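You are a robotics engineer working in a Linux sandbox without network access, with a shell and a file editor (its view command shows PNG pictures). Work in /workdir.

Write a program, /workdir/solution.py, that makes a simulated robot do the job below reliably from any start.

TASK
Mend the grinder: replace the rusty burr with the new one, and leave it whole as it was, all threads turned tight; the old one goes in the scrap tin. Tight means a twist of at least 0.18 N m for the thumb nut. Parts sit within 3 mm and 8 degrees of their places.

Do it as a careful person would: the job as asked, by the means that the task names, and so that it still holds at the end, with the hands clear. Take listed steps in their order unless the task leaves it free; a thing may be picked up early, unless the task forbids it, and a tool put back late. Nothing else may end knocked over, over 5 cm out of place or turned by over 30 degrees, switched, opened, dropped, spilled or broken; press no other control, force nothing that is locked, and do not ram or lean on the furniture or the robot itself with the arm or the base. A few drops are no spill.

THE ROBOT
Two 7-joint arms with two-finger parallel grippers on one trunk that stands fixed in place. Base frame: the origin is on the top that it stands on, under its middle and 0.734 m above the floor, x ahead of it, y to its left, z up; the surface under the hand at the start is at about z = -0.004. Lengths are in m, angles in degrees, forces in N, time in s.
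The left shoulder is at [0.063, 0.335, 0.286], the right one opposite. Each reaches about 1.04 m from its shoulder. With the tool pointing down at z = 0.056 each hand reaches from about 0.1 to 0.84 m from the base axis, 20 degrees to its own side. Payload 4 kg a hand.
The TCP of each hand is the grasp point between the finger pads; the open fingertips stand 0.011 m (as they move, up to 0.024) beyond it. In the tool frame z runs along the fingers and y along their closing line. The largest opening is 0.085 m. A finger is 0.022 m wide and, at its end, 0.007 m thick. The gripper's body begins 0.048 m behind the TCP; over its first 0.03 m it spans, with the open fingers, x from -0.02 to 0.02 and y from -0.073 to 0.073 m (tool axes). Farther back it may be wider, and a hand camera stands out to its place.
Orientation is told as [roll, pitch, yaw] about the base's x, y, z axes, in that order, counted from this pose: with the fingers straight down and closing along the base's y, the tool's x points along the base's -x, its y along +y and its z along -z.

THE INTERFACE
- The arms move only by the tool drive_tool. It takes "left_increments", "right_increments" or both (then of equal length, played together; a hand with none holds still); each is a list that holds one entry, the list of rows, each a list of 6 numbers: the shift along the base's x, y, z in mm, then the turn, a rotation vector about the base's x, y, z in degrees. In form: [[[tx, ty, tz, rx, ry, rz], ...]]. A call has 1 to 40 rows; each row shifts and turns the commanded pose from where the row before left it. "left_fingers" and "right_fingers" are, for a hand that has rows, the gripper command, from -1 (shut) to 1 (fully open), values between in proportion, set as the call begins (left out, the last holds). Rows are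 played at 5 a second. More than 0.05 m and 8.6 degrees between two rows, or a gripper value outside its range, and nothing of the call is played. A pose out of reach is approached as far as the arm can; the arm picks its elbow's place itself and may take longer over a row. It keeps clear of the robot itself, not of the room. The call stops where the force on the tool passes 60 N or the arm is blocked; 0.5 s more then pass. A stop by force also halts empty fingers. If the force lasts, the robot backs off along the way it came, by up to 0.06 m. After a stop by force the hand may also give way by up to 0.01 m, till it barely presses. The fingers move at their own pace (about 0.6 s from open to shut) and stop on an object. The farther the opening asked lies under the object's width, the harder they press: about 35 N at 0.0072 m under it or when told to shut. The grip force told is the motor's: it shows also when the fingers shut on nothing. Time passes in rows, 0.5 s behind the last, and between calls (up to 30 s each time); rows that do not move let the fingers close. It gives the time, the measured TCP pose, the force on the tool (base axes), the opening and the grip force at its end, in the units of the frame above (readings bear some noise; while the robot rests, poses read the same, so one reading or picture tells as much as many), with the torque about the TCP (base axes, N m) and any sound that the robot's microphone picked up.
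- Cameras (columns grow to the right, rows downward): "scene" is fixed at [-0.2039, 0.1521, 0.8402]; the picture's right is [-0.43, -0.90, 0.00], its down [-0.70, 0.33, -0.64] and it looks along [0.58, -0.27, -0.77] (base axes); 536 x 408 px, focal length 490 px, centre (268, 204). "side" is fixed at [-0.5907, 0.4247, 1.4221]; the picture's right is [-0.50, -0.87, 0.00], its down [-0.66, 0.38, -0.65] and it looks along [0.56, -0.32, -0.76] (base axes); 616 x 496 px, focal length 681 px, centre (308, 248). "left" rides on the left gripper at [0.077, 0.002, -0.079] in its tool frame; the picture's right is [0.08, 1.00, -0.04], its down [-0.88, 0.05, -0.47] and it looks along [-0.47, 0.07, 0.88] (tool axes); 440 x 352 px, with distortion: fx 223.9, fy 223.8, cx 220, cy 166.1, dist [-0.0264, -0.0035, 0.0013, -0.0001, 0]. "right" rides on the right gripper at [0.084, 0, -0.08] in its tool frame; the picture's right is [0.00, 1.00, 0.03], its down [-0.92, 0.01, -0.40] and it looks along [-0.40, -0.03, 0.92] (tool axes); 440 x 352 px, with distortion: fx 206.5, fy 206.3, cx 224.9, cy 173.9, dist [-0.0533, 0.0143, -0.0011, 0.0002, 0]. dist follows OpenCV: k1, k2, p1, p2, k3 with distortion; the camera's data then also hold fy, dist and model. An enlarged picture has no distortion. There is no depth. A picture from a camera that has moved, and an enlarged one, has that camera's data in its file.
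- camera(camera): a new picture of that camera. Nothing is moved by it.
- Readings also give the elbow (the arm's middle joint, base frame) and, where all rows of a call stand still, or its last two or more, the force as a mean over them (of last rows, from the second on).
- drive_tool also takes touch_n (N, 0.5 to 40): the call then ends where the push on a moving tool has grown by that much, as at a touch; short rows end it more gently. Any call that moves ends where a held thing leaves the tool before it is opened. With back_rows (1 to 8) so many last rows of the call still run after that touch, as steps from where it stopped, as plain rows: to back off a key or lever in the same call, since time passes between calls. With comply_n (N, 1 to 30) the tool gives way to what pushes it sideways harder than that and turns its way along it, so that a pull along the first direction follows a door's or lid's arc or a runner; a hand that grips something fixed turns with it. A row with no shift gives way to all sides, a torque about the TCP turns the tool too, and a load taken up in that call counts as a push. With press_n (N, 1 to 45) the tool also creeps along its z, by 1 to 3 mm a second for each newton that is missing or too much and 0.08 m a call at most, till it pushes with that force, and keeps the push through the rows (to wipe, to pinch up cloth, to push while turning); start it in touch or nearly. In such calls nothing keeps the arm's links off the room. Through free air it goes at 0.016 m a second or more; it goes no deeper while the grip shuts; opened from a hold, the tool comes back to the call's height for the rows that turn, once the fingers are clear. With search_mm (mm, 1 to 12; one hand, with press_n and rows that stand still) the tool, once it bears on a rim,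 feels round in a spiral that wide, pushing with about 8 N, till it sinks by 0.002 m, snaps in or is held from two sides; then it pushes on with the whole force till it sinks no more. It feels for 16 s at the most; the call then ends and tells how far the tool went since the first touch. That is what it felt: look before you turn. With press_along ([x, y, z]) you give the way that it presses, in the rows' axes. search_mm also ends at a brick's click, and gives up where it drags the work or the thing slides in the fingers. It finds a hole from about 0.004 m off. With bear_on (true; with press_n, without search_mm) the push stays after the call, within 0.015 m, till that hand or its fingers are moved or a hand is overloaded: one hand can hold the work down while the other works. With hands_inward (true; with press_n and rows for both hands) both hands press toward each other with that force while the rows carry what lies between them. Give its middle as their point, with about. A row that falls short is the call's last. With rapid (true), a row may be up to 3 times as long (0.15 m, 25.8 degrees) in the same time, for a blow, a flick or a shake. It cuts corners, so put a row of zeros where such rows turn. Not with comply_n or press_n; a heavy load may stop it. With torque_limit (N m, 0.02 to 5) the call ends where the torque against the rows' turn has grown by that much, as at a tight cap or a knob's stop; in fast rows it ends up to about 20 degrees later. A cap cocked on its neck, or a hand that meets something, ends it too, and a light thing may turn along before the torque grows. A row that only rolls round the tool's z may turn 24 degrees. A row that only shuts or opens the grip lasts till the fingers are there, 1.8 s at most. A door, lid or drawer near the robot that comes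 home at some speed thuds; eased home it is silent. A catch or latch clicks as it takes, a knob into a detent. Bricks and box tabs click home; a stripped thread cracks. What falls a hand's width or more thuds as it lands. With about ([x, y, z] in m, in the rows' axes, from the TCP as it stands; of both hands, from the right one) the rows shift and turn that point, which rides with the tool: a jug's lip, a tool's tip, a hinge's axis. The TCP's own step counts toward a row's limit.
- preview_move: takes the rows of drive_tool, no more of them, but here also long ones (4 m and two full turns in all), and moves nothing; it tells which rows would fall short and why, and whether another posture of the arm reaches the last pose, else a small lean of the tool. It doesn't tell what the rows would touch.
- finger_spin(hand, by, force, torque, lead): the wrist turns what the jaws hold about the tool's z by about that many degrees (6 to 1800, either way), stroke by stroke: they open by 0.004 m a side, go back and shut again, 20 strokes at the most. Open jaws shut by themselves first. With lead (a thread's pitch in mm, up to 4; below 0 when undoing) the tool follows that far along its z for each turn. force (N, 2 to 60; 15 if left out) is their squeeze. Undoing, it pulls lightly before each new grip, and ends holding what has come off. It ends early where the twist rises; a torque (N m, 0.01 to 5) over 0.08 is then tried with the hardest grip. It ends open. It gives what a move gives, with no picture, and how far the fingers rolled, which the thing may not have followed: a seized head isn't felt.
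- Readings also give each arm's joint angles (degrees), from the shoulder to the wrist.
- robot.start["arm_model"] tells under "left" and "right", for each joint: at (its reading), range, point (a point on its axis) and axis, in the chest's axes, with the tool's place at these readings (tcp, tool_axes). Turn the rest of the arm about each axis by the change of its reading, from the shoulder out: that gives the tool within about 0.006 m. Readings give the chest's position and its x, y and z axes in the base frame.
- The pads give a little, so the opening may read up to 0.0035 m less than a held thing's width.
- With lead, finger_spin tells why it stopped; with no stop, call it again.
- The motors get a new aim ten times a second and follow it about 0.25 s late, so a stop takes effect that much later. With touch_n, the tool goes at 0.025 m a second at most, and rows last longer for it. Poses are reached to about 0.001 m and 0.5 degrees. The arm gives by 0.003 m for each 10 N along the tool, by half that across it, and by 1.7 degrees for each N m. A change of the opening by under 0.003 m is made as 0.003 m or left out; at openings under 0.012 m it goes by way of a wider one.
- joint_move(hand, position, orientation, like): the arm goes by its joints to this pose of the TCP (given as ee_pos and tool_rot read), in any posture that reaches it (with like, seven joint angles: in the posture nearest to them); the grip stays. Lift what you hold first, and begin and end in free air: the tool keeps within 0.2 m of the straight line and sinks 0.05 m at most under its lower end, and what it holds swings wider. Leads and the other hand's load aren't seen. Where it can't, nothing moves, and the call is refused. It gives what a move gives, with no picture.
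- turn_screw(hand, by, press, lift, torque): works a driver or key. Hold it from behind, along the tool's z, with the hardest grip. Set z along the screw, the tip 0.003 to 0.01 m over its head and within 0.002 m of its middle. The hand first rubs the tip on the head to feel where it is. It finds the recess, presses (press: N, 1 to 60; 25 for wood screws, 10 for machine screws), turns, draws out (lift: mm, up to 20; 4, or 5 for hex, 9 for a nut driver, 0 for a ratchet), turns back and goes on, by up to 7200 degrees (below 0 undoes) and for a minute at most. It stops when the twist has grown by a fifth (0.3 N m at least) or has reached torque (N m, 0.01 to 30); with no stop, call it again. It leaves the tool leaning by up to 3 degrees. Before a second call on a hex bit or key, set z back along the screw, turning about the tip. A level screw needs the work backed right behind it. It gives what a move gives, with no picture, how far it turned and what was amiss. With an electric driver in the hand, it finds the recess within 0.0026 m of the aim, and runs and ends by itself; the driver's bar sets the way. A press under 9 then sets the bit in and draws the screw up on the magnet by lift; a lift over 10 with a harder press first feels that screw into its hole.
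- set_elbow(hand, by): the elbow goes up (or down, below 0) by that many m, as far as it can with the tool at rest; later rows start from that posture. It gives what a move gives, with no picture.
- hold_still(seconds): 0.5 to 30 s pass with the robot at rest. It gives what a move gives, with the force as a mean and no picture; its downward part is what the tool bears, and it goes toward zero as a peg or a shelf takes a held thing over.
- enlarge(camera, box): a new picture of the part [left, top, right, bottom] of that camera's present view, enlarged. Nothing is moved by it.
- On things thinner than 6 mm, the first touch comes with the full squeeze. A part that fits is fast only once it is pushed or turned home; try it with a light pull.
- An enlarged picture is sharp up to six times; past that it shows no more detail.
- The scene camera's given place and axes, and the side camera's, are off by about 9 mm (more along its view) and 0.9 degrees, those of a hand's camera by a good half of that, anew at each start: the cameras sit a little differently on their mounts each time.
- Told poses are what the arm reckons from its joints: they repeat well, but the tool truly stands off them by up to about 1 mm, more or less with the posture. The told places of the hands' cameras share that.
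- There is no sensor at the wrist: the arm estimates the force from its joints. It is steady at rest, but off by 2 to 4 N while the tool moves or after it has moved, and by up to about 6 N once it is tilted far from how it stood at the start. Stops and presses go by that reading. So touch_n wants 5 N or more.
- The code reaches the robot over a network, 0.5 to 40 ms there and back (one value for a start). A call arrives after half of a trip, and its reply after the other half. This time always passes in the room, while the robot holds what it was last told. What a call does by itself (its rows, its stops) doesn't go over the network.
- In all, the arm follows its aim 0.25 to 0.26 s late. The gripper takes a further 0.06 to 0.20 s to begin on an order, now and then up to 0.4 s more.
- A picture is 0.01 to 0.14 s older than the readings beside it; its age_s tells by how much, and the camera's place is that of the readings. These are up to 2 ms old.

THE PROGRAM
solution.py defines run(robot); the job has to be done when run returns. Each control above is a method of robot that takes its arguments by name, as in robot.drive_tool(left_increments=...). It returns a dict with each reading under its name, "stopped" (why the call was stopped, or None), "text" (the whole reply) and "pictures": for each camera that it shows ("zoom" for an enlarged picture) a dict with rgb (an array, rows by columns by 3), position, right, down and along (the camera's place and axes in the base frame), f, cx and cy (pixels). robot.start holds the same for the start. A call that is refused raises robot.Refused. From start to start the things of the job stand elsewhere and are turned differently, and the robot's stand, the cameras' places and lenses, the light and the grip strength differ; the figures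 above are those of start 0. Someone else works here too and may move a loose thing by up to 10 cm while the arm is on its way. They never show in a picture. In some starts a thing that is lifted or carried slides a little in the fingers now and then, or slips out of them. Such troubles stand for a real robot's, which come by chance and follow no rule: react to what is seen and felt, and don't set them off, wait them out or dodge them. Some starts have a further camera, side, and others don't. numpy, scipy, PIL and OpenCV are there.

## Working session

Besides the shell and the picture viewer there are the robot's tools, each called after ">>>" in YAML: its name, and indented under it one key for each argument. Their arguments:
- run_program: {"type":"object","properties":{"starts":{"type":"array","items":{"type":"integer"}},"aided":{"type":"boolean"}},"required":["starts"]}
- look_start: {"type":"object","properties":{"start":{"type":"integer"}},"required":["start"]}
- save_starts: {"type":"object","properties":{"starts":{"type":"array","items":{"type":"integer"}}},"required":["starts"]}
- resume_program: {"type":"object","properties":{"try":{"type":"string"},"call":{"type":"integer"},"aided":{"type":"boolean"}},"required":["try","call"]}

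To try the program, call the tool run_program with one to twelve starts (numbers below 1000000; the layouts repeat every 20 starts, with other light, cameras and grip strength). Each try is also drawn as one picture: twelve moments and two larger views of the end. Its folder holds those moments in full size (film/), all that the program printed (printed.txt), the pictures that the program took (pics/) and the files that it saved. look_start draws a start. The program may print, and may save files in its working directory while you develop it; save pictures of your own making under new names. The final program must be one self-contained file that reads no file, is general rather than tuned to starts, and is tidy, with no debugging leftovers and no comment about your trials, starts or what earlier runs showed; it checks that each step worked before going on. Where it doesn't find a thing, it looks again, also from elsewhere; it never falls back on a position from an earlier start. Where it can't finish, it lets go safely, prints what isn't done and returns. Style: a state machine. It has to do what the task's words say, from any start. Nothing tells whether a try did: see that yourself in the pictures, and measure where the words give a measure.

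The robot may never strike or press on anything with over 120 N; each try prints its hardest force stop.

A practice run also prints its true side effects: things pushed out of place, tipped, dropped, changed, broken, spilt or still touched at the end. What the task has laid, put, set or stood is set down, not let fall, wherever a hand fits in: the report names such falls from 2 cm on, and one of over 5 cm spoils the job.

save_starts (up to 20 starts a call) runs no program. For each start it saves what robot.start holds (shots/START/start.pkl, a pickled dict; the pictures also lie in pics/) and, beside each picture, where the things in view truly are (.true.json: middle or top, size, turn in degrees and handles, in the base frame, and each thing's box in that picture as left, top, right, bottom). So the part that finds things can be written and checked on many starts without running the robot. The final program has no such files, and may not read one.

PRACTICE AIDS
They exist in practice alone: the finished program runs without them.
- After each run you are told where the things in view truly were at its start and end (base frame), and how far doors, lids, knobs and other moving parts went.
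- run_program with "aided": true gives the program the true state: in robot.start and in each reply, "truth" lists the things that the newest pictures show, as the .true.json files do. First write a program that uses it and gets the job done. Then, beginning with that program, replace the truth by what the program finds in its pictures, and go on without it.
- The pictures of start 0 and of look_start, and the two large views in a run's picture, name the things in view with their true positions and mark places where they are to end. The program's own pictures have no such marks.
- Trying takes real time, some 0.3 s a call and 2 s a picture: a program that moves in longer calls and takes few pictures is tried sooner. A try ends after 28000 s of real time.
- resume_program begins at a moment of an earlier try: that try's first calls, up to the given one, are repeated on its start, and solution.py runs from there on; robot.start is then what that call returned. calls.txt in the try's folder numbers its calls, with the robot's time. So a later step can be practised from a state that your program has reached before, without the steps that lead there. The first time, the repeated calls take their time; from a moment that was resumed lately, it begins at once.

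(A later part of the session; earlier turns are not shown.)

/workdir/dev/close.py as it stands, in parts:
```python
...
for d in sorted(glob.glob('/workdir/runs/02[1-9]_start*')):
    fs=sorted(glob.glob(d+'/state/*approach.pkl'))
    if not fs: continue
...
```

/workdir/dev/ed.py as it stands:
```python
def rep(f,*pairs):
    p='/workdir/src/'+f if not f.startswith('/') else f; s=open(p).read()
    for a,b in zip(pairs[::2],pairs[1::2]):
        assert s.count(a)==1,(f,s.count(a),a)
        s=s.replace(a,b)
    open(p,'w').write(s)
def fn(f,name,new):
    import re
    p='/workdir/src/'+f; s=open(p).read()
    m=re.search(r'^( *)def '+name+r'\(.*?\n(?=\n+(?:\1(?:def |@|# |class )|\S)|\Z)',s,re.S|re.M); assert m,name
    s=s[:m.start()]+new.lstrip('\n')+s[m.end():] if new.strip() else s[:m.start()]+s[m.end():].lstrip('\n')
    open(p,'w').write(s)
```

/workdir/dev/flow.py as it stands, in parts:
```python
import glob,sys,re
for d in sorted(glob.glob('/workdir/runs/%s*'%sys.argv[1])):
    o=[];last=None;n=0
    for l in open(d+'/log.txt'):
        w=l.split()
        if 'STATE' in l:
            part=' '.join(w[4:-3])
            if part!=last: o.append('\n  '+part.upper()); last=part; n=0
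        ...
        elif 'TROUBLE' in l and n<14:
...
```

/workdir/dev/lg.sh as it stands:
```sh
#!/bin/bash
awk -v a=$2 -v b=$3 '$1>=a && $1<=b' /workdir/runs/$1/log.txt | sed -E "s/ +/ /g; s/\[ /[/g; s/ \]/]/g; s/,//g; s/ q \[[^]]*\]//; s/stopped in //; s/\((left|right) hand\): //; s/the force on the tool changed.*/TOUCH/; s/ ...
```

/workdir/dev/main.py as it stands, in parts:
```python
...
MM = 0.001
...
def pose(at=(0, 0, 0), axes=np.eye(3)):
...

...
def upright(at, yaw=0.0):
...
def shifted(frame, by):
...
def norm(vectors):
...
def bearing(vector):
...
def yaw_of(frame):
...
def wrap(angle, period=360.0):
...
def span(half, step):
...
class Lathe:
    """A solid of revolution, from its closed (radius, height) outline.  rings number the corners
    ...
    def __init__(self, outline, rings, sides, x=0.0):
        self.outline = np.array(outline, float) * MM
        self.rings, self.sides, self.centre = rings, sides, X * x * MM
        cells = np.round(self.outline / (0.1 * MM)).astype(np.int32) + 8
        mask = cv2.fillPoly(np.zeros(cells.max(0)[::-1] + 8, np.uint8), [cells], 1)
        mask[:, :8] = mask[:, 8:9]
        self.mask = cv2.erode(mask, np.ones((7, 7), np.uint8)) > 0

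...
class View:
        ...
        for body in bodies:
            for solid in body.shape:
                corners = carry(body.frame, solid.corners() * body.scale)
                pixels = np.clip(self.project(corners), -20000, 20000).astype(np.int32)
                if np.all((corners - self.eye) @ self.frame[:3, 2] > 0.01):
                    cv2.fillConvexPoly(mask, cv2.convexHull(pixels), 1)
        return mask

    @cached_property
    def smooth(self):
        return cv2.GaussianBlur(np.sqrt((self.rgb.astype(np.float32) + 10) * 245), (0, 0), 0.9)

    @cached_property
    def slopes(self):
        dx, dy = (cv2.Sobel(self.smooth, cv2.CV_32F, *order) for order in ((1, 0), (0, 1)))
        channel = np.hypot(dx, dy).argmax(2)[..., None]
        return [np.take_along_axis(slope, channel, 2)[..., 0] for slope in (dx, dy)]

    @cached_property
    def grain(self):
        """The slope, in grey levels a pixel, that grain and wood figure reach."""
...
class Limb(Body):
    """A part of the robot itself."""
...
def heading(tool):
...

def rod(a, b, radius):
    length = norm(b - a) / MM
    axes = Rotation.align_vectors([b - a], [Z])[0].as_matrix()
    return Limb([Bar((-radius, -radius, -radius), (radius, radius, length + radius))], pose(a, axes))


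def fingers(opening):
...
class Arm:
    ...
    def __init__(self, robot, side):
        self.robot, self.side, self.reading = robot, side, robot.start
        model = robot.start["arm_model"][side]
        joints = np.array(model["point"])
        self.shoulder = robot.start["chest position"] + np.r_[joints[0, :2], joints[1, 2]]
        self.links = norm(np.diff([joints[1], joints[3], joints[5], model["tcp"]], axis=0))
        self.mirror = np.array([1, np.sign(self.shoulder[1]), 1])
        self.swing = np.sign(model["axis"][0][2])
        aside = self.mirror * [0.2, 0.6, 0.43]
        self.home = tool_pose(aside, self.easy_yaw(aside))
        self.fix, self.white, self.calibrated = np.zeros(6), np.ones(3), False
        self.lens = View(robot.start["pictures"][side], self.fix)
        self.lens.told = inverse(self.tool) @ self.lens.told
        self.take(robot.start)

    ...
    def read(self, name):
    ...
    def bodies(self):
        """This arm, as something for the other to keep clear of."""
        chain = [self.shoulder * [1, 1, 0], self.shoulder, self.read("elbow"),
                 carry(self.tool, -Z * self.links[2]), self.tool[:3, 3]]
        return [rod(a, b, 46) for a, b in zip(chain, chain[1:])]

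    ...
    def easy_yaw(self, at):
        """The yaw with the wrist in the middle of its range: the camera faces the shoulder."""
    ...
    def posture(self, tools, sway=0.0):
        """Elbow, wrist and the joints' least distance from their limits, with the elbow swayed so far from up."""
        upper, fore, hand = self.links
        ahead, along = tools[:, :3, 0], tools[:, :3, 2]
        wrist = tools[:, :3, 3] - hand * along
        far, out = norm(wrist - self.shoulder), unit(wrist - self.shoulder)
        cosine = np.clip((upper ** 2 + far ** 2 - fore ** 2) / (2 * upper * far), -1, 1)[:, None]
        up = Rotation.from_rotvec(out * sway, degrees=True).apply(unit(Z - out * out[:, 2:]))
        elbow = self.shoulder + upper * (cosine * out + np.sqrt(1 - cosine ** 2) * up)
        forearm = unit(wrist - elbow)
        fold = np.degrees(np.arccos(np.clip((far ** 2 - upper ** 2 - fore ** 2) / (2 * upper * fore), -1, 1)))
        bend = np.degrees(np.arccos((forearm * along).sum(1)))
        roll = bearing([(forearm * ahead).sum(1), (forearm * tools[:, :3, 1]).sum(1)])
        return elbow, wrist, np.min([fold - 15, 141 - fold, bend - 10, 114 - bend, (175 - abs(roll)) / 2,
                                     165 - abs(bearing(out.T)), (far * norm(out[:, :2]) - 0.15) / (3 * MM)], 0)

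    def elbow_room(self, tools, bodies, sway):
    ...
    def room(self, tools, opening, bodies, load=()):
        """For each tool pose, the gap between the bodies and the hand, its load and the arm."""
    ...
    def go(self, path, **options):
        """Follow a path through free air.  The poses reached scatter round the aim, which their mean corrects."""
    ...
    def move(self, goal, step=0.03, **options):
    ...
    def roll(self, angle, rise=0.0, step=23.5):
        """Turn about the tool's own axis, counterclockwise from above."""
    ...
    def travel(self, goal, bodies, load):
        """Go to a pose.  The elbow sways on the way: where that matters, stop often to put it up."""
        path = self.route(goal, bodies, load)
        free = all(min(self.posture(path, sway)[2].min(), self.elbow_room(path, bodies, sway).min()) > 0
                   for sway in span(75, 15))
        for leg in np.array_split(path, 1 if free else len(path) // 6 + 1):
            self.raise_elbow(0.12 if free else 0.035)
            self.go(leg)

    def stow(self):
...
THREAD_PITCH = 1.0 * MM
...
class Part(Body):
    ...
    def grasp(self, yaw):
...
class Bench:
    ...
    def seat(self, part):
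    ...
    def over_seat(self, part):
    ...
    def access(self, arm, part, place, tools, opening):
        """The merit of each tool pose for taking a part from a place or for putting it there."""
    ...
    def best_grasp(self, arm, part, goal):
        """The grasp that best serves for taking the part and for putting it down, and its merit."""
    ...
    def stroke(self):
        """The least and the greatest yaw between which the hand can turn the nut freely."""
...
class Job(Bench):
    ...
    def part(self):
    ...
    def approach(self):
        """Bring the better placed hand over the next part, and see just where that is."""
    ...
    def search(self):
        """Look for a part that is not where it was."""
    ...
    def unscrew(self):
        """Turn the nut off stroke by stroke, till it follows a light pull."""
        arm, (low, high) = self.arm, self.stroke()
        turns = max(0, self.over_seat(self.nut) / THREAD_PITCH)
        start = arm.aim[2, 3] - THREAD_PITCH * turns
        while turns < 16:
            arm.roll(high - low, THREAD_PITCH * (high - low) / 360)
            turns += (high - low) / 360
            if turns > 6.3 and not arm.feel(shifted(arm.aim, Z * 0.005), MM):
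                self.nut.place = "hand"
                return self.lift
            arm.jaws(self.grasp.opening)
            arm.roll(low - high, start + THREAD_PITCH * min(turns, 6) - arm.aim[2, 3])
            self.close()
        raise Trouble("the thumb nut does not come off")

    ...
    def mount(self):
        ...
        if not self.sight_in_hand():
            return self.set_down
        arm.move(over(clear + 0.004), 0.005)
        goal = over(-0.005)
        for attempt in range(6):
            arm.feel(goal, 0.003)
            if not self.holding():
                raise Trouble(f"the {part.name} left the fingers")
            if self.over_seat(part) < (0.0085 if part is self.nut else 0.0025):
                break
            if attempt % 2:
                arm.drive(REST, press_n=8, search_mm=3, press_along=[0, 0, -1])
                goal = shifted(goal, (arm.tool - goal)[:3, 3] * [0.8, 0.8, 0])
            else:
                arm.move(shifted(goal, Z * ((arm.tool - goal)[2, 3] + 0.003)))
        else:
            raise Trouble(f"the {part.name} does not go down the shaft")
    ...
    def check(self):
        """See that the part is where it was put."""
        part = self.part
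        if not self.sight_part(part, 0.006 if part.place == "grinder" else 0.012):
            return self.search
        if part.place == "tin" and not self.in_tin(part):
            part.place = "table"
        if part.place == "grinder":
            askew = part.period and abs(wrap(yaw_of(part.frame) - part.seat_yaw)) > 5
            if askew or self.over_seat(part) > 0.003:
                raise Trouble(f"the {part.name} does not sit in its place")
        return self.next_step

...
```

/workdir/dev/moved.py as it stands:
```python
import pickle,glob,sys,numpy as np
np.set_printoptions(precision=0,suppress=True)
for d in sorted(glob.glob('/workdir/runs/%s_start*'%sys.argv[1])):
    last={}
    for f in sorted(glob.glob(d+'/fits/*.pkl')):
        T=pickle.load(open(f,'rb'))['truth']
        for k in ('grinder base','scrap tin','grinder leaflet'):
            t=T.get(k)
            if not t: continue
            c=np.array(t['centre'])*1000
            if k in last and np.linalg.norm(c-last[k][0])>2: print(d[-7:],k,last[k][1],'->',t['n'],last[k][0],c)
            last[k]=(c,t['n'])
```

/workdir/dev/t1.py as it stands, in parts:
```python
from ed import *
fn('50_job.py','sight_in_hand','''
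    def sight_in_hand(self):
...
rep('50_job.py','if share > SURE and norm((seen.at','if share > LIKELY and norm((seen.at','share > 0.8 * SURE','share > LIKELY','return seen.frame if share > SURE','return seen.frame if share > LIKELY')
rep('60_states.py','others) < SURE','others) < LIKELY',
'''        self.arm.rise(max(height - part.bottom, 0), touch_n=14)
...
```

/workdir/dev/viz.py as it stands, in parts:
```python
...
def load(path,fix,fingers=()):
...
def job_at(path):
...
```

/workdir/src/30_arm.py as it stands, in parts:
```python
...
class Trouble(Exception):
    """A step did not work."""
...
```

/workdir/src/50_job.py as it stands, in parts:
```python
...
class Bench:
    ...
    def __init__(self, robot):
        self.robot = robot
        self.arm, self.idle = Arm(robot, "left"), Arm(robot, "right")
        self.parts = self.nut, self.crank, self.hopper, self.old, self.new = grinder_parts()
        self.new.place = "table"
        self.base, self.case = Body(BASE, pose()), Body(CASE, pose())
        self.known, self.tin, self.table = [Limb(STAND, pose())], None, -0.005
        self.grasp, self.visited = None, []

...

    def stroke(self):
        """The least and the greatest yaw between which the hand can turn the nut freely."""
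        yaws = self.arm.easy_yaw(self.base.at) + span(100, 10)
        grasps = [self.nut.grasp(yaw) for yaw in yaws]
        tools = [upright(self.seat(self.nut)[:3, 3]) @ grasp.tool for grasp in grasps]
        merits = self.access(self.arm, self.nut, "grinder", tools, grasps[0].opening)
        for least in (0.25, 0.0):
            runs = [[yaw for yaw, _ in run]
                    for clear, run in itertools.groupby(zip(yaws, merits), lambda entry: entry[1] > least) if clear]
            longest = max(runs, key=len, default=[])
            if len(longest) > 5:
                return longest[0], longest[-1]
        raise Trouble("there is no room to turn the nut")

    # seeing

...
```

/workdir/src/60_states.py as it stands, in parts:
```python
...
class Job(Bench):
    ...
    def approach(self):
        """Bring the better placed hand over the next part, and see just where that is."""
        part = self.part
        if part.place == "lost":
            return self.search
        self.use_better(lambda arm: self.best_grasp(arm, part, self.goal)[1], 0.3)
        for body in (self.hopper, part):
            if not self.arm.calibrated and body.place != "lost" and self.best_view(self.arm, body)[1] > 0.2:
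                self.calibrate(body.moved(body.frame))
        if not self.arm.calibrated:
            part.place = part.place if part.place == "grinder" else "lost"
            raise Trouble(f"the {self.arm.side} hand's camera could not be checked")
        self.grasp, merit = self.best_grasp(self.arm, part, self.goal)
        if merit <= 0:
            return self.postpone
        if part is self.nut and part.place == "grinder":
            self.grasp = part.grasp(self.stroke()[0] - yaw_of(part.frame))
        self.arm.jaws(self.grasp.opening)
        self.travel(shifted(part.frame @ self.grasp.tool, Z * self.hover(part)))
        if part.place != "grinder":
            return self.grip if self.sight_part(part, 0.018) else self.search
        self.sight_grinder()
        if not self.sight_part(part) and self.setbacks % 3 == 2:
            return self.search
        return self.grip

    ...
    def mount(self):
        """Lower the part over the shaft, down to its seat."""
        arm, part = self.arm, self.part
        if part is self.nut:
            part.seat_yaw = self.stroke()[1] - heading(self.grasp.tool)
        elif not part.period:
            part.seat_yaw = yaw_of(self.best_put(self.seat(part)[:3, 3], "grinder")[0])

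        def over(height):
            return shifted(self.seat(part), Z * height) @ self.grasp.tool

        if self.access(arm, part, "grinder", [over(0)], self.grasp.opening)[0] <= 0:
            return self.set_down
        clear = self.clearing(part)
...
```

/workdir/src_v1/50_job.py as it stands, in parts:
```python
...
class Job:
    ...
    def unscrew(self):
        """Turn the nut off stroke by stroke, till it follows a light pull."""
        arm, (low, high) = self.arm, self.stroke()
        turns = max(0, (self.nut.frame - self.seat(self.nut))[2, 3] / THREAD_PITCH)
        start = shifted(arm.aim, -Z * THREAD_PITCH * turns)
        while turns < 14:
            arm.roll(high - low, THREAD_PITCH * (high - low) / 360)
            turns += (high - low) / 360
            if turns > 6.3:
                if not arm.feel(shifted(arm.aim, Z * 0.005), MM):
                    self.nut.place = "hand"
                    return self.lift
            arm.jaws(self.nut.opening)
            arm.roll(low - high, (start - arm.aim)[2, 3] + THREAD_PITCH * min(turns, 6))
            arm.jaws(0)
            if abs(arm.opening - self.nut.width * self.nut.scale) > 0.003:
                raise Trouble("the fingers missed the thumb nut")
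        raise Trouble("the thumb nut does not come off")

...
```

```bash
cd /workdir && s() { awk -v a=$2 -v b=$3 '$1>=a && $1<=b' runs/$1/log.txt | grep -v STATE | sed -E "s/ +/ /g; s/\[ /[/g; s/ \]/]/g; s/,//g; s/(left|right)_fingers/f/; s/'//g; s/\. drive//; s/ out of reach approached as far as the arm can//" | cut -c1-${4:-230}; }; s 025_start18 63 68; echo; s 025_start18 405 409; echo; s 025_start19 103 116 200; echo; bash dev/lg.sh 025_start28 276 283 160;  bash dev/lg.sh 025_start28 295 307 160 | grep -v STATE; bash dev/lg.sh 025_start28 338 348 160| grep -v STATE
```

```text
 63 120  l 8 [396.5 24.7 310.8] [0.1 0.0 76.2] F [-0.6 -0.1 0.3] Mz 0.24 w 85.3 0.0 q [16 25 -39 79 15 80 47] 
 64 122  l 8 [298.8 -86.6 290.4] [0.2 0.0 47.4] F [2.1 -1.0 -0.3] Mz 0.22 w 85.3 0.0 q [32 31 -47 77 22 81 53] 
 65 124  l 8 [163.8 -165.1 270.6] [0.1 -0.1 18.9] F [-0.6 -0.7 -0.9] Mz 0.21 w 85.3 0.2 q [50 37 -51 74 28 81 60] 
 66 126  l 7 [64.6 -192.5 257.2] [0.1 -0.2 1.0] F [-0.4 -1.0 -0.4] Mz 0.16 w 85.3 0.0 q [62 41 -53 71 32 82 65] [left hand: row 4 (row 4: the arm would meet the other arm; short by 0.006 m and 1.0 degrees)]
 66 126 TROUBLE measure Trouble(the hand did not follow) [(measure 1341) (calibrate 1273) (reach 1000) (_travel2 1717) (travel 995) (travel 798) (go 761)]
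 67 126  l 2 [64.5 -192.5 257.2] [0.1 -0.1 1.0] F [-0.4 -1.0 -0.4] Mz 0.16 w 85.3 0.1 q [62 41 -53 71 32 82 65] 
 68 127  r 1 {f: 1.0} [200. -600.1 429.8] [0.2 -0.1 117.3] F [1.7 2.0 1.3] Mz 0.16 w 85.3 0.2 q [-39 -1 21 85 0 96 0] 

405 641  l 16 [294.4 -8.9 127.3] [0.1 0.1 90.1] F [1.1 -0.4 -0.3] Mz 0.23 w 34.3 0.1 q [70 27 20 109 -13 45 48] 
406 641 fit sight brass hopper 0.92 [293.9 -8.9 -8.9] yaw 135.2 tilt 0.0 ERR [0.9 -0.9 0.5] yaw 120 tilt(true) 0
407 643  l 3 [294.4 -8.9 127.3] [0.1 0.1 90.1] F [1.1 -0.4 -0.4] Mz 0.23 w 34.3 0.1 q [70 27 20 109 -13 45 48] 
408 646  l 4 {touch_n: 9} [293.8 -8.8 72.] [0.1 0.1 90.1] F [-1.0 -2.6 -0.3] Mz 0.17 w 34.3 0.3 q [67 33 17 112 -16 36 50] 
409 647  l 1 {f: -1.0} [293.8 -8.8 72.] [0.1 0.1 90.1] F [-0.9 -2.6 -0.3] Mz 0.17 w 0.0 33.3 q [67 33 17 112 -16 36 50] 
409 647 TROUBLE grip Trouble(the fingers missed the hopper) [(grip 1417) (close 1428)]

103 206  r 9 [203.7 -18.2 210.3] [0.1 0.4 -14.4] F [-3.1 -2.1 -2.4] Mz 0.09 w 25.2 34.4 q [10 41 -89 111 43 73 51] 
104 207  r 1 {f: -0.06} [203.9 -18.3 210.2] [0.1 0.4 -14.4] F [-0.3 0.3 -1.0] Mz 0.05 w 40.5 0.1 q [9 41 -89 111 43 73 51] 
105 211  r 9 [203. -17.3 211.1] [-0.1 0.1 145.5] F [-1.5 -0.9 -0.1] Mz 0.11 w 40.5 0.1 q [112 16 59 114 -16 58 -80] 
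106 212  r 1 {f: -1.0} [203.1 -17.6 211.1] [-0.1 0.2 145.4] F [-0.6 -1.8 -0.4] Mz 0.22 w 25.2 34.8 q [112 16 58 114 -16 58 -80] 
107 215  r 9 [204. -17.5 213.9] [-0.1 0.1 -14.5] F [2.1 -0.4 2.1] Mz 0.12 w 25.2 34.6 q [10 41 -89 110 43 74 51] 
107 215 TROUBLE unscrew Trouble(the hand did not follow) [(unscrew 1436) (roll 781)]
108 216  r 2 [204. -17.5 213.9] [-0.2 0.1 -14.5] F [2.4 -0.3 2.2] Mz 0.12 w 25.2 34.2 q [10 41 -89 110 43 74 51] 
109 217  r 1 {f: -0.06} [204.1 -17.6 212.7] [-0.2 0.1 -14.5] F [0.0 1.5 0.8] Mz 0.11 w 39.9 0.0 q [10 41 -88 110 43 73 51] 
110 218  r 5 [203. -18. 269.1] [-0.2 0.0 -14.5] F [-1.1 1.9 -1.5] Mz -0.02 w 39.9 0.0 q [7 37 -94 104 38 81 56] 
111 219  r 1 {f: -0.06} [203. -17.9 269.] [-0.2 0.1 -14.5] F [-1.1 1.9 -1.6] Mz -0.03 w 39.9 0.0 q [7 37 -94 104 38 81 56] 
112 226  r 33 [203.8 -17.6 257.6] [0.1 0.2 145.2] F [-0.3 -0.5 0.3] Mz 0.02 w 39.9 0.1 q [30 11 -40 106 8 65 -109] 
113 226 fit sight brass hopper 0.84 [203.6 -17.8 82.7] yaw -48.5 tilt 0.0 ERR [-0.4 0.2 1.3] yaw -0 tilt(true) 0
114 226 fit sight thumb nut 0.84 [203.7 -17.9 181.1] yaw 0.0 tilt 0.0 ERR [0.7 0.1 1.5] yaw -138 tilt(true) 0 nutyaw 138.0
115 228  r 3 [203.8 -17.6 257.6] [0.1 0.2 145.3] F [-0.3 -0.5 0.3] Mz 0.04 w 39.9 0.0 q [30 11 -40 106 8 65 -109] 
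116 230  r 4 {touch_n: 9} [203.2 -17.8 208.4] [0.1 0.2 145.3] F [0.0 -0.8 2.1] Mz 0.12 w 39.9 0.0 q [31 16 -41 112 13 56 -114] 

276 504  l 13 {touch_n: 6} [349.4 -223.7 193.3] [0.2 -2.9 30.2] F [-0.7 0.9 -0.2] Mz 0.01 w 19.6 33.4 ["row 9 TOUCH
277 505  l 3 [348.8 -224.3 196.5] [-0.1 -3.3 30.3] F [0.7 1.9 -0.6] Mz -0.05 w 19.6 33.6 
278 506  l 8 {touch_n: 6} [349.2 -223.7 193.2] [0.0 -3.3 30.3] F [-0.2 3.2 -0.4] Mz -0.03 w 19.6 33.6 ["row 4 TOUCH
279 514  l 2 {press_n: 8 search_mm: 3 press_along: [0 0 -1]} [348. -220.9 185.9] [-1.6 -2.7 30.6] F [3.2 -4.1 -1.2] Mz -0.03 w 19.6 33.6 [the left tool went sin
280 516  l 5 {touch_n: 6} [348.8 -223.1 184.9] [-0.8 -3.2 30.6] F [0.7 1.8 1.4] Mz 0.0 w 19.6 33.3 ["row 4 TOUCH
281 517  l 1 {f: -0.19} [348.7 -223.2 184.9] [-0.8 -3.2 30.6] F [-0.2 1.8 1.5] Mz -0.03 w 34.4 0.0 
282 518  l 6 [348.6 -223.3 240.] [-0.8 -3.2 30.6] F [-1.8 1.0 0.0] Mz -0.09 w 34.4 0.1 
282 518 STATE check crank left cpu 41
283 518 fit sight grinder crank 0.86 [348.7 -223.7 160.5] yaw 30.6 tilt 4.0 ERR [-0.3 -0.9 1.9] yaw -0 tilt(true) 3
283 518 TROUBLE check Trouble(the crank does not sit in its place) [(check 1588)]
283 518 STATE recover crank left cpu 42
295 533 fit sight_in_hand grinder crank 0.71 [350. -224.2 196.7] yaw 30.8 tilt 3.5 ERR [-0.2 -0.5 0.5] yaw -0 tilt(true) 3
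295 533 fit sight_in_hand grinder crank 0.73 [351. -223.6 195.4] yaw 30.7 tilt 3.2 ERR [0.8 0. -0.6] yaw -0 tilt(true) 3
296 535  l 6 [398.1 -228.4 229.9] [-0.5 -3.2 30.6] F [-1.6 2.3 1.4] Mz 0.06 w 19.6 34.2 
297 535 fit sight brass hopper 0.86 [350.2 -223.9 79.2] yaw 31.1 tilt 0.0 ERR [0.2 -0.9 -0.5] yaw -1 tilt(true) 0
298 537  l 4 [348.4 -224.3 230.5] [-0.5 -3.2 30.6] F [0.3 -0.6 0.7] Mz 0.07 w 19.6 33.8 
299 538  l 3 [348.6 -224.3 216.9] [-0.5 -3.2 30.6] F [-0.7 1.6 1.4] Mz 0.0 w 19.6 34.0 
300 538 fit sight_in_hand grinder crank 0.76 [350.3 -224.4 191.4] yaw 30.8 tilt 0.0 ERR [0.4 -1.1 0.6] yaw -0 tilt(true) 0
300 538 fit sight_in_hand grinder crank 0.72 [351.5 -223.7 190.1] yaw 30.6 tilt 0.4 ERR [1.5 -0.5 -0.4] yaw -0 tilt(true) 0
301 540  l 4 [348.4 -224.3 210.1] [-0.5 -3.2 30.6] F [-0.9 1.0 0.5] Mz 0.1 w 19.6 33.8 
302 542  l 13 {touch_n: 6} [348.4 -224.3 192.9] [-0.5 -3.2 30.6] F [0.6 2.2 0.6] Mz -0.13 w 19.6 33.9 ["row 8 TOUCH
303 543  l 3 [348.5 -224.2 195.8] [-0.5 -3.2 30.6] F [0.6 1.3 -1.2] Mz -0.2 w 19.6 34.1 
304 545  l 8 {touch_n: 6} [348.6 -223.8 183.8] [-0.4 -3.2 30.1] F [-0.9 0.7 3.2] Mz 0.03 w 19.6 33.5 ["row 6 TOUCH
305 546  l 1 {f: -0.19} [348.6 -223.8 183.7] [-0.4 -3.2 30.1] F [-0.7 0.5 2.7] Mz 0.02 w 34.4 0.0 
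306 548  l 6 [348. -224.2 238.9] [-0.4 -3.2 30.1] F [0.8 1.0 -0.6] Mz -0.19 w 34.4 0.0 
307 548 fit sight grinder crank 0.90 [348.7 -224. 160.5] yaw 30.5 tilt 4.6 ERR [-1.2 -0.2 1.6] yaw -0 tilt(true) 4
307 548 TROUBLE check Trouble(the crank does not sit in its place) [(check 1588)]
338 596  l 3 [349.2 -223.5 218.9] [-0.3 0.2 40.1] F [-1.2 1.6 -0.5] Mz -0.07 w 19.6 33.3 
339 596 fit sight_in_hand grinder crank 0.75 [350.1 -223.7 192.2] yaw 30.1 tilt 0.2 ERR [1.5 0.2 -0.7] yaw 0 tilt(true) 0
339 596 fit sight_in_hand grinder crank 0.75 [349.9 -223.8 192.5] yaw 30.1 tilt 0.3 ERR [1.3 0.1 -0.5] yaw 0 tilt(true) 0
340 598  l 4 [348.9 -223.9 211.3] [-0.3 0.2 40.6] F [-0.3 1.9 -0.7] Mz -0.12 w 19.6 33.9 
341 599  l 13 {touch_n: 6} [349.6 -223.9 206.9] [-0.3 0.1 40.7] F [0.2 1.4 0.0] Mz -0.12 w 19.6 34.4 ["row 4 TOUCH
342 600  l 3 [349. -223.8 210.3] [-0.1 -0.1 40.6] F [-0.4 0.8 -1.2] Mz -0.15 w 19.6 34.0 
343 602  l 13 {touch_n: 6} [348.7 -223.7 207.] [0.0 -0.1 40.6] F [0.3 1.1 0.8] Mz -0.08 w 19.6 34.4 ["row 4 TOUCH
344 608  l 2 {press_n: 8 search_mm: 3 press_along: [0 0 -1]} [350.3 -222.2 184.1] [-0.8 0.7 40.9] F [-2.1 0.9 2.0] Mz -0.06 w 19.6 33.7 [the left tool went sinc
345 609  l 4 {touch_n: 6} [350.2 -222.3 184.] [-0.5 0.2 40.9] F [-1.4 2.1 2.8] Mz -0.04 w 19.6 33.3 ["row 3 TOUCH
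346 610  l 1 {f: -0.19} [350.2 -222.2 183.8] [-0.4 0.2 40.9] F [-1.0 2.2 2.1] Mz -0.03 w 34.4 0.1 
347 612  l 6 [350.3 -222.4 239.5] [-0.5 0.2 40.9] F [-0.8 0.9 0.0] Mz -0.24 w 34.4 0.1 
348 612 fit sight grinder crank 0.83 [349.4 -223.8 160.] yaw 30.7 tilt 4.5 ERR [-0.5 -1.1 1.1] yaw -0 tilt(true) 4
```

```bash
cd /workdir/dev && cat > seats.py <<'E'
from viz import *
import re
out={}
for d in sorted(glob.glob('/workdir/runs/%s_start*'%sys.argv[1])):
    L=open(d+'/log.txt').read().split('\n')
    for i,l in enumerate(L):
        if 'STATE mount' in l:
            zs=[];k=i+1
            while 'STATE' not in L[k] and 'END' not in L[k]:
                m=re.search(r"(touch_n|search_mm).*?\} \[([-\d. ]+)\]",L[k])
                if m: zs.append(float(m[2].split()[2]))
                k+=1
            w=L[k].split()
            if w[3] in('check','start_thread'):
                j=job_at(d+'/state/%03d_%s.pkl'%(int(w[0]),w[3])); o=j.over_seat(j.part)*1000
                out.setdefault(j.part.name,[]).append('/'.join('%.0f'%(z-zs[-1]+o) for z in zs[:-1])+('/' if len(zs)>1 else '')+'%.1f'%o)
for k,v in out.items(): print(k,*v)
E
python seats.py '02[1235]'
```

```text
new burr 67/66/13/-6.4 34/-0.5 73/75/-5/-5.1 0.2 68/68/-10/-5.0 73/72/-6/-6.2 1.0 70/69/-11/-5.1 0.3 -0.7 1.0 0.2 67/37/-3/-2.9 0.1 -0.1 25/-0.0 1.4
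hopper 44/-0.4 -0.4 5/2.3 0.0 -0.4 0.0 0.2 47/1.1 0.5 0.4 0.2 16/5/0/-0.2 0.3 -0.2 0.1 1.0
crank 22/22/-2/-2.4 27/27/3/3/3/3/3/2.4 25/26/2/2.0 10/11/1/0.8 1.7 22/22/-1/-0.7 23/23/-2/-1.7 8/10/-0/-0.4 -0.3 0.2 23/23/-1/-1.2 10/0.3 0.3 9/9/2/1.0 10/0.9 23/23/0/-0.1 0.1
thumb nut 5.1 2.0 6.5 5.5 7.0 5.5 11/4.7 5.1 5.8 10/12/5/4.9 7.8
```

```bash
cd /workdir/dev && cp main.py main_v2.py && python - <<'E'
from ed import rep, fn
rep('10_shapes.py','''        cells = np.round(self.outline / (0.1 * MM)).astype(np.int32) + 8
''','''
    @cached_property
    def mask(self):
        cells = np.round(self.outline / (0.1 * MM)).astype(np.int32) + 8
''','self.mask = cv2.erode','return cv2.erode')
fn('30_arm.py','rod','''
def rod(a, b, radius):
    end = norm(b - a) / MM + 45
    axes = Rotation.align_vectors([b - a], [Z])[0].as_matrix()
    return Limb([Lathe([(0, -45), (radius, -45), (radius, end), (0, end)], [], [])], pose(a, axes))
''')
rep('30_arm.py','return [rod(a, b, 46) for a, b in zip(chain, chain[1:])]','return [rod(*link) for link in zip(chain, chain[1:], (70, 62, 55, 50))]',
'''        self.fix, self.white, self.calibrated = np.zeros(6), np.ones(3), False
''','''        self.fix, self.white, self.calibrated = np.zeros(6), np.ones(3), False
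        self.snags = []  # poses at which the arm got stuck
''','''        return elbow, wrist, np.min([fold - 15, 141 - fold, bend - 10, 114 - bend, (175 - abs(roll)) / 2,
                                     165 - abs(bearing(out.T)), (far * norm(out[:, :2]) - 0.15) / (3 * MM)], 0)
''','''        snags = [norm((tools - snag)[:, :3, 3]) / MM + 90 * norm(ahead - snag[:3, 0]) - 30 for snag in self.snags]
        return elbow, wrist, np.min([fold - 15, 141 - fold, bend - 10, 114 - bend, (175 - abs(roll)) / 2, *snags,
                                     165 - abs(bearing(out.T)), (far * norm(out[:, :2]) - 0.15) / (3 * MM)], 0)
''','''            self.go(leg)
''','''            opening = self.opening
            try:
                self.go(leg)
            except Trouble:
                if abs(self.opening - opening) < 0.003:
                    self.snags.append(self.tool)
                raise
''')
rep('60_states.py','''        start = arm.aim[2, 3] - THREAD_PITCH * turns
''','''        start = shifted(arm.aim, -Z * THREAD_PITCH * turns)
''','''            arm.roll(low - high, start + THREAD_PITCH * min(turns, 6) - arm.aim[2, 3])
''','''            arm.roll(low - high)
            arm.move(shifted(start, Z * THREAD_PITCH * min(turns, 6)))
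''','(0.0085 if part is self.nut else 0.0025)','{self.nut: 0.009, self.crank: 0.005}.get(part, 0.0035)',
'askew or self.over_seat(part) > 0.003','askew or self.over_seat(part) > 0.006')
E
python build.py hooks.py; python - <<'E'
from viz import *
import main_v2 as old, time
def oj(path):
    class U(pickle.Unpickler):
        def persistent_load(s,k): return None if k=='robot' else getattr(old,k)
    return U(open(path,'rb')).load()
for d in sorted(glob.glob('/workdir/runs/025_start*')):
    o=[]
    for n,f in enumerate(sorted(glob.glob(d+'/state/*approach.pkl'))[:9]):
        j,k=job_at(f),oj(f); j.arm.snags=j.idle.snags=[]
        if n==0: o.append('%s %.0f(%.0f)'%(j.arm.side,np.diff(j.stroke())[0],np.diff(k.stroke())[0]))
        if j.part.place=='lost': continue
        a,b=[max(x.best_grasp(arm,x.part,x.goal)[1] for arm in (x.arm,x.idle)) for x in (j,k)]
        if abs(a-b)>.08 or a<.5: o.append('%.2f(%.2f)'%(a,b))
    print(d[-8:],*o)
for r in ('025_start18','025_start25'):
    j=job_at(sorted(glob.glob('/workdir/runs/%s/state/*unscrew.pkl'%r))[0]); j.arm.snags=j.idle.snags=[]; print(r,j.arm.side)
    for arm in (j.arm,j.idle):
        yaws=arm.easy_yaw(j.base.at)+span(160,10); T=[upright(j.seat(j.nut)[:3,3])@j.nut.grasp(y).tool for y in yaws]
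        print(arm.side,*(np.clip(j.access(arm,j.nut,'grinder',T,.04),-.1,.9)*10).round().astype(int))
E
```

```text
_start16 right 200(200)
_start17 right 200(200) 0.44(0.44)
_start18 left 50(50) 0.67(1.04) 0.39(0.40) 0.66(1.04) 0.93(1.07) 0.30(0.30) 0.64(1.05) 0.64(1.05) 0.63(0.84) 0.40(0.41)
_start19 right 200(200)Traceback (most recent call last):
  File "<stdin>", line 11, in <module>
  File "/workdir/dev/main.py", line 1124, in stroke
    raise Trouble("there is no room to turn the nut")
main.Trouble: there is no room to turn the nut
```

```bash
cd /workdir/dev && cat > strk.py <<'E'
from viz import *
for r in sys.argv[1:]:
    j=job_at(sorted(glob.glob('/workdir/runs/%s/state/*unscrew.pkl'%r))[0]); j.arm.snags=j.idle.snags=[]; print(r,j.arm.side,j.base.at*1000)
    for _ in range(2):
        arm=j.arm; ys=span(160,20); yaws=arm.easy_yaw(j.base.at)+ys; T=np.array([upright(j.seat(j.nut)[:3,3])@j.nut.grasp(y).tool for y in yaws])
        print(arm.side,'easy %.0f'%wrap(yaws[8])); f=lambda v:' '.join('%4.0f'%x for x in np.clip(v,-99,99))
        if not _: print('  yaw  ',f(wrap(yaws)/2))
        print('  ease ',f(arm.posture(T)[2]))
        if not _:
            print('  stand',f(1000*arm.room(T,.04,j.known[:1]))); 
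            for b in j.idle.bodies()[:2]: print('  idle ',f(1000*arm.room(T,.04,[b])))
        j.arm,j.idle=j.idle,j.arm
E
python strk.py 025_start18 025_start25; python - <<'E'
import pickle,glob,json
o=[]
for n in range(20):
    T=json.load(open(glob.glob('/workdir/shots/%d/pics/*scene.true.json'%n)[0])); T=T if isinstance(T,list) else T.get('things',T)
    b=[t for t in T if t['name']=='grinder base']
    o.append('%d:%s'%(n,b[0]['centre'][:2] if b else None))
print(*o)
E
```

```text
025_start18 left [  53.56 -188.92   -9.03]
left easy 89
  yaw    -35  -25  -15   -5    5   15   25   35   45   55   65   75   85  -85  -75  -65  -55
  ease     7   18   27   38   47   50   50   50   50   50   50   50   48   38   27   17    8
  stand   40   49   42   38   37   41   48   44   43   44   47   42   38   37   41   49   59
  idle    25   25   14    7    6   11   -6  -33  -48  -40  -15   13    7    6   11   21   25
  idle    24   24   23   15   14   19    3  -24  -39  -31   -7   21   15   14   19   24   24
right easy -87
  ease    -3   -3   -3   -3   -3   -3   -3   -3   -3   -3   -3   -3   -3   -3   -3   -3   -3
025_start25 right [ 55.15 193.54  -7.9 ]
right easy -89
  yaw     55   65   75   85  -85  -75  -65  -55  -45  -35  -25  -15   -5    5   15   25   35
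  ease     8   18   27   38   48   48   48   48   48   48   48   48   47   37   27   18    7
  stand   58   48   41   37   37   41   48   52   52   52   48   41   37   37   41   48   45
  idle    21   17    7    1    2    9  -18  -43  -52  -37  -10    7    1    2    9   21   21
  idle    21   21   15    9   10   18  -10  -35  -44  -29   -2   15    9   10   18   21   21
left easy 88
  ease    -4   -4   -4   -4   -4   -4   -4   -4   -4   -4   -4   -4   -4   -4   -4   -4   -4
0:[0.201, -0.014] 1:[0.246, 0.026] 2:[0.469, 0.017] 3:[0.603, 0.042] 4:[0.44, -0.045] 5:[0.055, 0.193] 6:[0.211, -0.025] 7:[0.488, 0.008] 8:[0.35, -0.223] 9:[0.483, 0.172] 10:[0.489, 0.054] 11:[0.235, -0.039] 12:[0.188, -0.133] 13:[0.263, 0.1] 14:[0.557, 0.024] 15:[0.229, -0.022] 16:[0.169, -0.081] 17:[0.21, -0.077] 18:[0.054, -0.188] 19:[0.204, -0.018]
```

```bash
cd /workdir/dev && python - <<'E'
from ed import rep, fn
rep('30_arm.py','(70, 62, 55, 50)','(59, 59, 55, 50)')
fn('50_job.py','stroke','''
    def stroke(self):
        """The least and the greatest yaw between which the hand can turn the nut freely."""
        for half, least, length in ((100, 0.25, 120), (140, 0.25, 60), (140, 0, 30), (140, -0.25, 30)):
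            yaws = self.arm.easy_yaw(self.base.at) + span(half, 10)
            grasps = [self.nut.grasp(yaw) for yaw in yaws]
            tools = [upright(self.seat(self.nut)[:3, 3]) @ grasp.tool for grasp in grasps]
            merits = self.access(self.arm, self.nut, "grinder", tools, grasps[0].opening)
            runs = [[yaw for yaw, _ in run]
                    for clear, run in itertools.groupby(zip(yaws, merits), lambda entry: entry[1] > least) if clear]
            longest = max(runs, key=len, default=[0])
            if longest[-1] - longest[0] > length - 1:
                return longest[0], longest[-1]
        raise Trouble("there is no room to turn the nut")
''')
E
python build.py hooks.py; python - <<'E'
from viz import *
for r in ('025_start18','025_start25','025_start16','025_start26'):
  o=[]
  for f in sorted(glob.glob('/workdir/runs/%s/state/*.pkl'%r)):
    if any(k in f for k in('unscrew','thread','screw_on','tighten')):
      j=job_at(f); j.arm.snags=j.idle.snags=[]; o.append(np.round(j.stroke()))
  print(r,*o)
E
```

```text
025_start18 [-51.  39.] [-51.  39.] [-51.  39.] [-51.  39.]
025_start25 [321. 411.] [321. 411.] [321. 411.] [321. 411.]
025_start16 [146. 346.] [146. 346.] [146. 346.] [146. 346.]
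025_start26 [143. 343.] [144. 344.] [144. 344.] [144. 344.]
```

```bash
cd /workdir/dev && python - <<'E'
from ed import rep, fn
rep('50_job.py','def stroke(self):','def best_stroke(self):','self.grasp, self.visited = None, []','self.grasp, self.stroke, self.visited = None, None, []')
rep('60_states.py','''            self.grasp = part.grasp(self.stroke()[0] - yaw_of(part.frame))
''','''            self.stroke = self.best_stroke()
            self.grasp = part.grasp(self.stroke[0] - yaw_of(part.frame))
''','''            part.seat_yaw = self.stroke()[1] - heading(self.grasp.tool)
''','''            self.stroke = self.best_stroke()
            part.seat_yaw = self.stroke[1] - heading(self.grasp.tool)
''')
p='/workdir/src/60_states.py'; s=open(p).read().replace('self.stroke()','self.stroke'); open(p,'w').write(s)
E
python build.py hooks.py; echo 'drop 8 7 6 5 4 3 2 1' > mode.txt; grep -n 'stroke' ../src/60_states.py | cut -c1-120
```

```text
95:            self.stroke = self.best_stroke()
96:            self.grasp = part.grasp(self.stroke[0] - yaw_of(part.frame))
150:        """Turn the nut off stroke by stroke, till it follows a light pull."""
151:        arm, (low, high) = self.arm, self.stroke
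214:            self.stroke = self.best_stroke()
215:            part.seat_yaw = self.stroke[1] - heading(self.grasp.tool)
252:        """Give the nut its first stroke, about its own axis, before letting go of it."""
253:        arm, nut, (low, high) = self.arm, self.nut, self.stroke
264:        """Turn the nut down with a light grip, stroke by stroke, till it is seen to go no lower."""
265:        arm, nut, (low, high) = self.arm, self.nut, self.stroke
285:        arm, (low, high), twists = self.arm, self.stroke, [0.0]
```

>>> run_program:
  starts: [32,33,34,35]
  aided: true

```text
start 32: the program ran to its end; ended at 422 s after 246 calls; force stops 0; side effects: none; picture: runs/026_start32/film.png
truly, at the start (base frame, m): grinder base middle [0.188, -0.133, 0.093], turned -104.0 degrees; burr middle [0.193, 0.151, 0.018], turned -75.0 degrees; brass hopper middle [0.188, -0.133, 0.123], turned -104.0 degrees; grinder crank middle [0.178, -0.173, 0.177], turned -104.0 degrees; thumb nut middle [0.188, -0.133, 0.185], turned 68.0 degrees; rusty burr middle [0.188, -0.133, 0.102], turned -104.0 degrees; scrap top [0.226, -0.319, 0.002], turned -86.0 degrees; grinder leaflet middle [0.489, -0.087, 0.131], turned -76.0 degrees
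truly, at the end (base frame, m): grinder base middle [0.187, -0.133, 0.093], turned -104.0 degrees; burr middle [0.193, 0.151, 0.018], turned -75.0 degrees; brass hopper middle [0.187, -0.133, 0.123], turned -104.0 degrees; grinder crank middle [0.178, -0.173, 0.177], turned -104.0 degrees; thumb nut middle [0.267, 0.077, 0.011], turned -45.0 degrees; rusty burr middle [0.187, -0.133, 0.102], turned -104.0 degrees; scrap top [0.226, -0.319, 0.002], turned -86.0 degrees; grinder leaflet middle [0.489, -0.087, 0.131], turned -76.0 degrees; scrap tin middle [0.226, -0.319, 0.011], turned -86.0 degrees
Not done: thumb nut to the table; crank to the table; hopper to the table; rusty burr to the tin; new burr to the grinder; hopper to the grinder; crank to the grinder; thumb nut to the grinder

start 33: the program ran to its end; ended at 2347 s after 942 calls; force stops 0; side effects: ml hopper on the floor; ml crank was dropped, not set down; ml hopper was dropped, not set down; ml nut was dropped, not set down; picture: runs/026_start33/film.png
truly, at the start (base frame, m): grinder base middle [0.263, 0.1, 0.091], turned -81.0 degrees; burr middle [0.187, 0.254, 0.016], turned -102.0 degrees; brass hopper middle [0.263, 0.1, 0.122], turned -81.0 degrees; grinder crank middle [0.27, 0.06, 0.177], turned -81.0 degrees; thumb nut middle [0.263, 0.1, 0.183], turned 84.0 degrees; rusty burr middle [0.263, 0.1, 0.101], turned -81.0 degrees; scrap top [0.213, -0.169, 0.001], turned -80.0 degrees; grinder leaflet middle [0.519, 0.039, 0.129], turned -93.0 degrees; scrap tin middle [0.213, -0.169, 0.009], turned -80.0 degrees
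truly, at the end (base frame, m): grinder base middle [0.264, 0.1, 0.091], turned -81.0 degrees; burr middle [0.216, 0.269, 0.016], turned -84.0 degrees; brass hopper middle [-1.265, -1.03, -0.695], turned 143.0 degrees; grinder crank middle [0.324, -0.04, 0.012], turned -135.0 degrees; thumb nut middle [0.026, 0.16, 0.006], turned 143.0 degrees; rusty burr middle [0.264, 0.1, 0.101], turned -81.0 degrees; scrap top [0.213, -0.169, 0.001], turned -80.0 degrees
Not done: hopper to the table; rusty burr to the tin; new burr to the grinder; hopper to the grinder; crank to the grinder; thumb nut to the grinder

start 34: the program ran to its end; ended at 1570 s after 788 calls; force stops 0; side effects: ml burr old was dropped, not set down; picture: runs/026_start34/film.png
truly, at the start (base frame, m): grinder base middle [0.557, 0.024, 0.089], turned 86.0 degrees; burr middle [0.418, -0.26, 0.016], turned 69.0 degrees; brass hopper middle [0.557, 0.024, 0.119], turned 86.0 degrees; grinder crank middle [0.56, 0.063, 0.172], turned 86.0 degrees; thumb nut middle [0.557, 0.024, 0.178], turned -82.0 degrees; rusty burr middle [0.557, 0.024, 0.099], turned 86.0 degrees; scrap top [0.398, 0.195, 0.001], turned 92.0 degrees; grinder leaflet middle [0.217, 0.014, 0.13], turned 88.0 degrees; scrap tin middle [0.398, 0.195, 0.011], turned 92.0 degrees
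truly, at the end (base frame, m): grinder base middle [0.557, 0.024, 0.089], turned 86.0 degrees; burr middle [0.418, -0.26, 0.016], turned 69.0 degrees; brass hopper middle [0.416, -0.057, 0.036], turned -16.0 degrees; grinder crank middle [0.403, -0.117, 0.012], turned 150.0 degrees; thumb nut middle [0.38, 0.038, 0.006], turned 138.0 degrees; rusty burr middle [0.554, 0.048, 0.106], turned 61.0 degrees; scrap top [0.398, 0.195, 0.001], turned 92.0 degrees; grinder leaflet middle [0.216, 0.015, 0.13], turned 88.0 degrees; scrap tin middle [0.398, 0.195, 0.011], turned 92.0 degrees
Not done: rusty burr to the tin; new burr to the grinder; hopper to the grinder; crank to the grinder; thumb nut to the grinder

start 35: the program ran to its end; ended at 2187 s after 822 calls; force stops 0; side effects: ml hopper on the floor; picture: runs/026_start35/film.png
truly, at the start (base frame, m): grinder base middle [0.229, -0.022, 0.086], turned -90.0 degrees; burr middle [0.186, 0.217, 0.013], turned -97.0 degrees; brass hopper middle [0.229, -0.022, 0.116], turned -90.0 degrees; grinder crank middle [0.229, -0.061, 0.17], turned -90.0 degrees; thumb nut middle [0.229, -0.022, 0.175], turned -90.0 degrees; rusty burr middle [0.229, -0.022, 0.096], turned -90.0 degrees; scrap top [0.168, -0.199, -0.002], turned -105.0 degrees; grinder leaflet middle [0.47, 0.069, 0.127], turned -97.0 degrees
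truly, at the end (base frame, m): grinder base middle [0.224, -0.022, 0.086], turned -85.0 degrees; burr middle [0.186, 0.217, 0.013], turned -97.0 degrees; brass hopper middle [-1.43, -0.08, -0.7], turned 168.0 degrees; grinder crank middle [0.112, -0.172, 0.004], turned -8.0 degrees; thumb nut middle [0.075, 0.154, 0.003], turned -156.0 degrees; rusty burr middle [0.224, -0.022, 0.096], turned -85.0 degrees; scrap top [0.164, -0.209, -0.002], turned -106.0 degrees
Not done: hopper to the table; rusty burr to the tin; new burr to the grinder; hopper to the grinder; crank to the grinder; thumb nut to the grinder
```

```bash
cd /workdir; python dev/flow.py 026 | cut -c1-700; python dev/moved.py 026; grep -l leant runs/026*/log.txt
```

```text
026_start32 422s 
  THUMB NUT set_120 !124:set_<TEST DROP> sear127 set_197 !204:set_<the hand did not follow> set_206 !208:set_<the hand did not follow> set_210 !212:set_<the hand did not follow> set_214 !216:set_<the hand did not follow> set_218 !220:set_<the hand did not follow> set_222 !224:set_<the hand did not follow> set_226 !228:set_<the hand did not follow> set_230 !232:set_<the hand did not follow> set_234 !236:set_<the hand did not follow> set_238 !240:set_<the hand did not follow> give240
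026_start33 2347s 
  THUMB NUT set_119 !123:set_<TEST DROP> sear126 set_153 set_172 
  CRANK set_195 !199:set_<TEST DROP> sear202 !218:grip<the fingers met something on their way to the cr> set_228 set_242 
  HOPPER set_267 !271:set_<TEST DROP> sear274 sear376 sear400 sear422 !491:grip<the fingers missed the hopper> !500:grip<the fingers missed the hopper> !509:grip<the fingers missed the hopper> !518:grip<the fingers missed the hopper> !527:grip<the fingers missed the hopper> !536:grip<the fingers missed the hopper> !545:grip<the fingers missed the hopper> sear551 set_722 set_736 set_753 sear767 set_802 set_817 set_835
026_start34 1570s 
  THUMB NUT set_131 !135:set_<TEST DROP> sear138 post151 
  CRANK set_160 
  THUMB NUT sear170 set_196 !200:set_<TEST DROP> sear203 set_224 set_246 
  HOPPER set_266 !270:set_<TEST DROP> sear273 set_449 
  RUSTY BURR set_470 !474:set_<TEST DROP> sear477 !516:grip<the fingers missed the rusty burr> !525:grip<the fingers missed the rusty burr> sear536 !746:appr<the hand did not follow> !751:appr<the hand did not follow> !756:appr<the hand did not follow> !762:appr<the hand did not follow> !768:appr<the hand did not follow> !774:appr<the hand did not follow> !780:appr<the hand did not follow> !786:appr<the hand did not follow> give786
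026_start35 2187s 
  THUMB NUT set_166 !170:set_<TEST DROP> sear173 set_196 
  CRANK set_219 !223:set_<TEST DROP> sear226 
  HOPPER set_280 !284:set_<TEST DROP> sear287 set_305 sear320 sear436 sear473 sear517 sear668 sear683 !739:grip<the fingers missed the hopper> !748:grip<the fingers missed the hopper> !757:grip<the fingers missed the hopper> !766:grip<the fingers missed the hopper> !775:grip<the fingers missed the hopper> !784:grip<the fingers missed the hopper> !793:grip<the fingers missed the hopper> !802:grip<the fingers missed the hopper> !811:grip<the fingers missed the hopper> !820:grip<the fingers missed the hopper> give820
start35 grinder base 67 -> 166 [229. -22.  86.] [224. -23.  86.]
start35 scrap tin 280 -> 291 [ 168. -199.    7.] [ 164. -209.    7.]
start35 grinder leaflet 390 -> 397 [470.  69. 127.] [473.  68. 127.]
```

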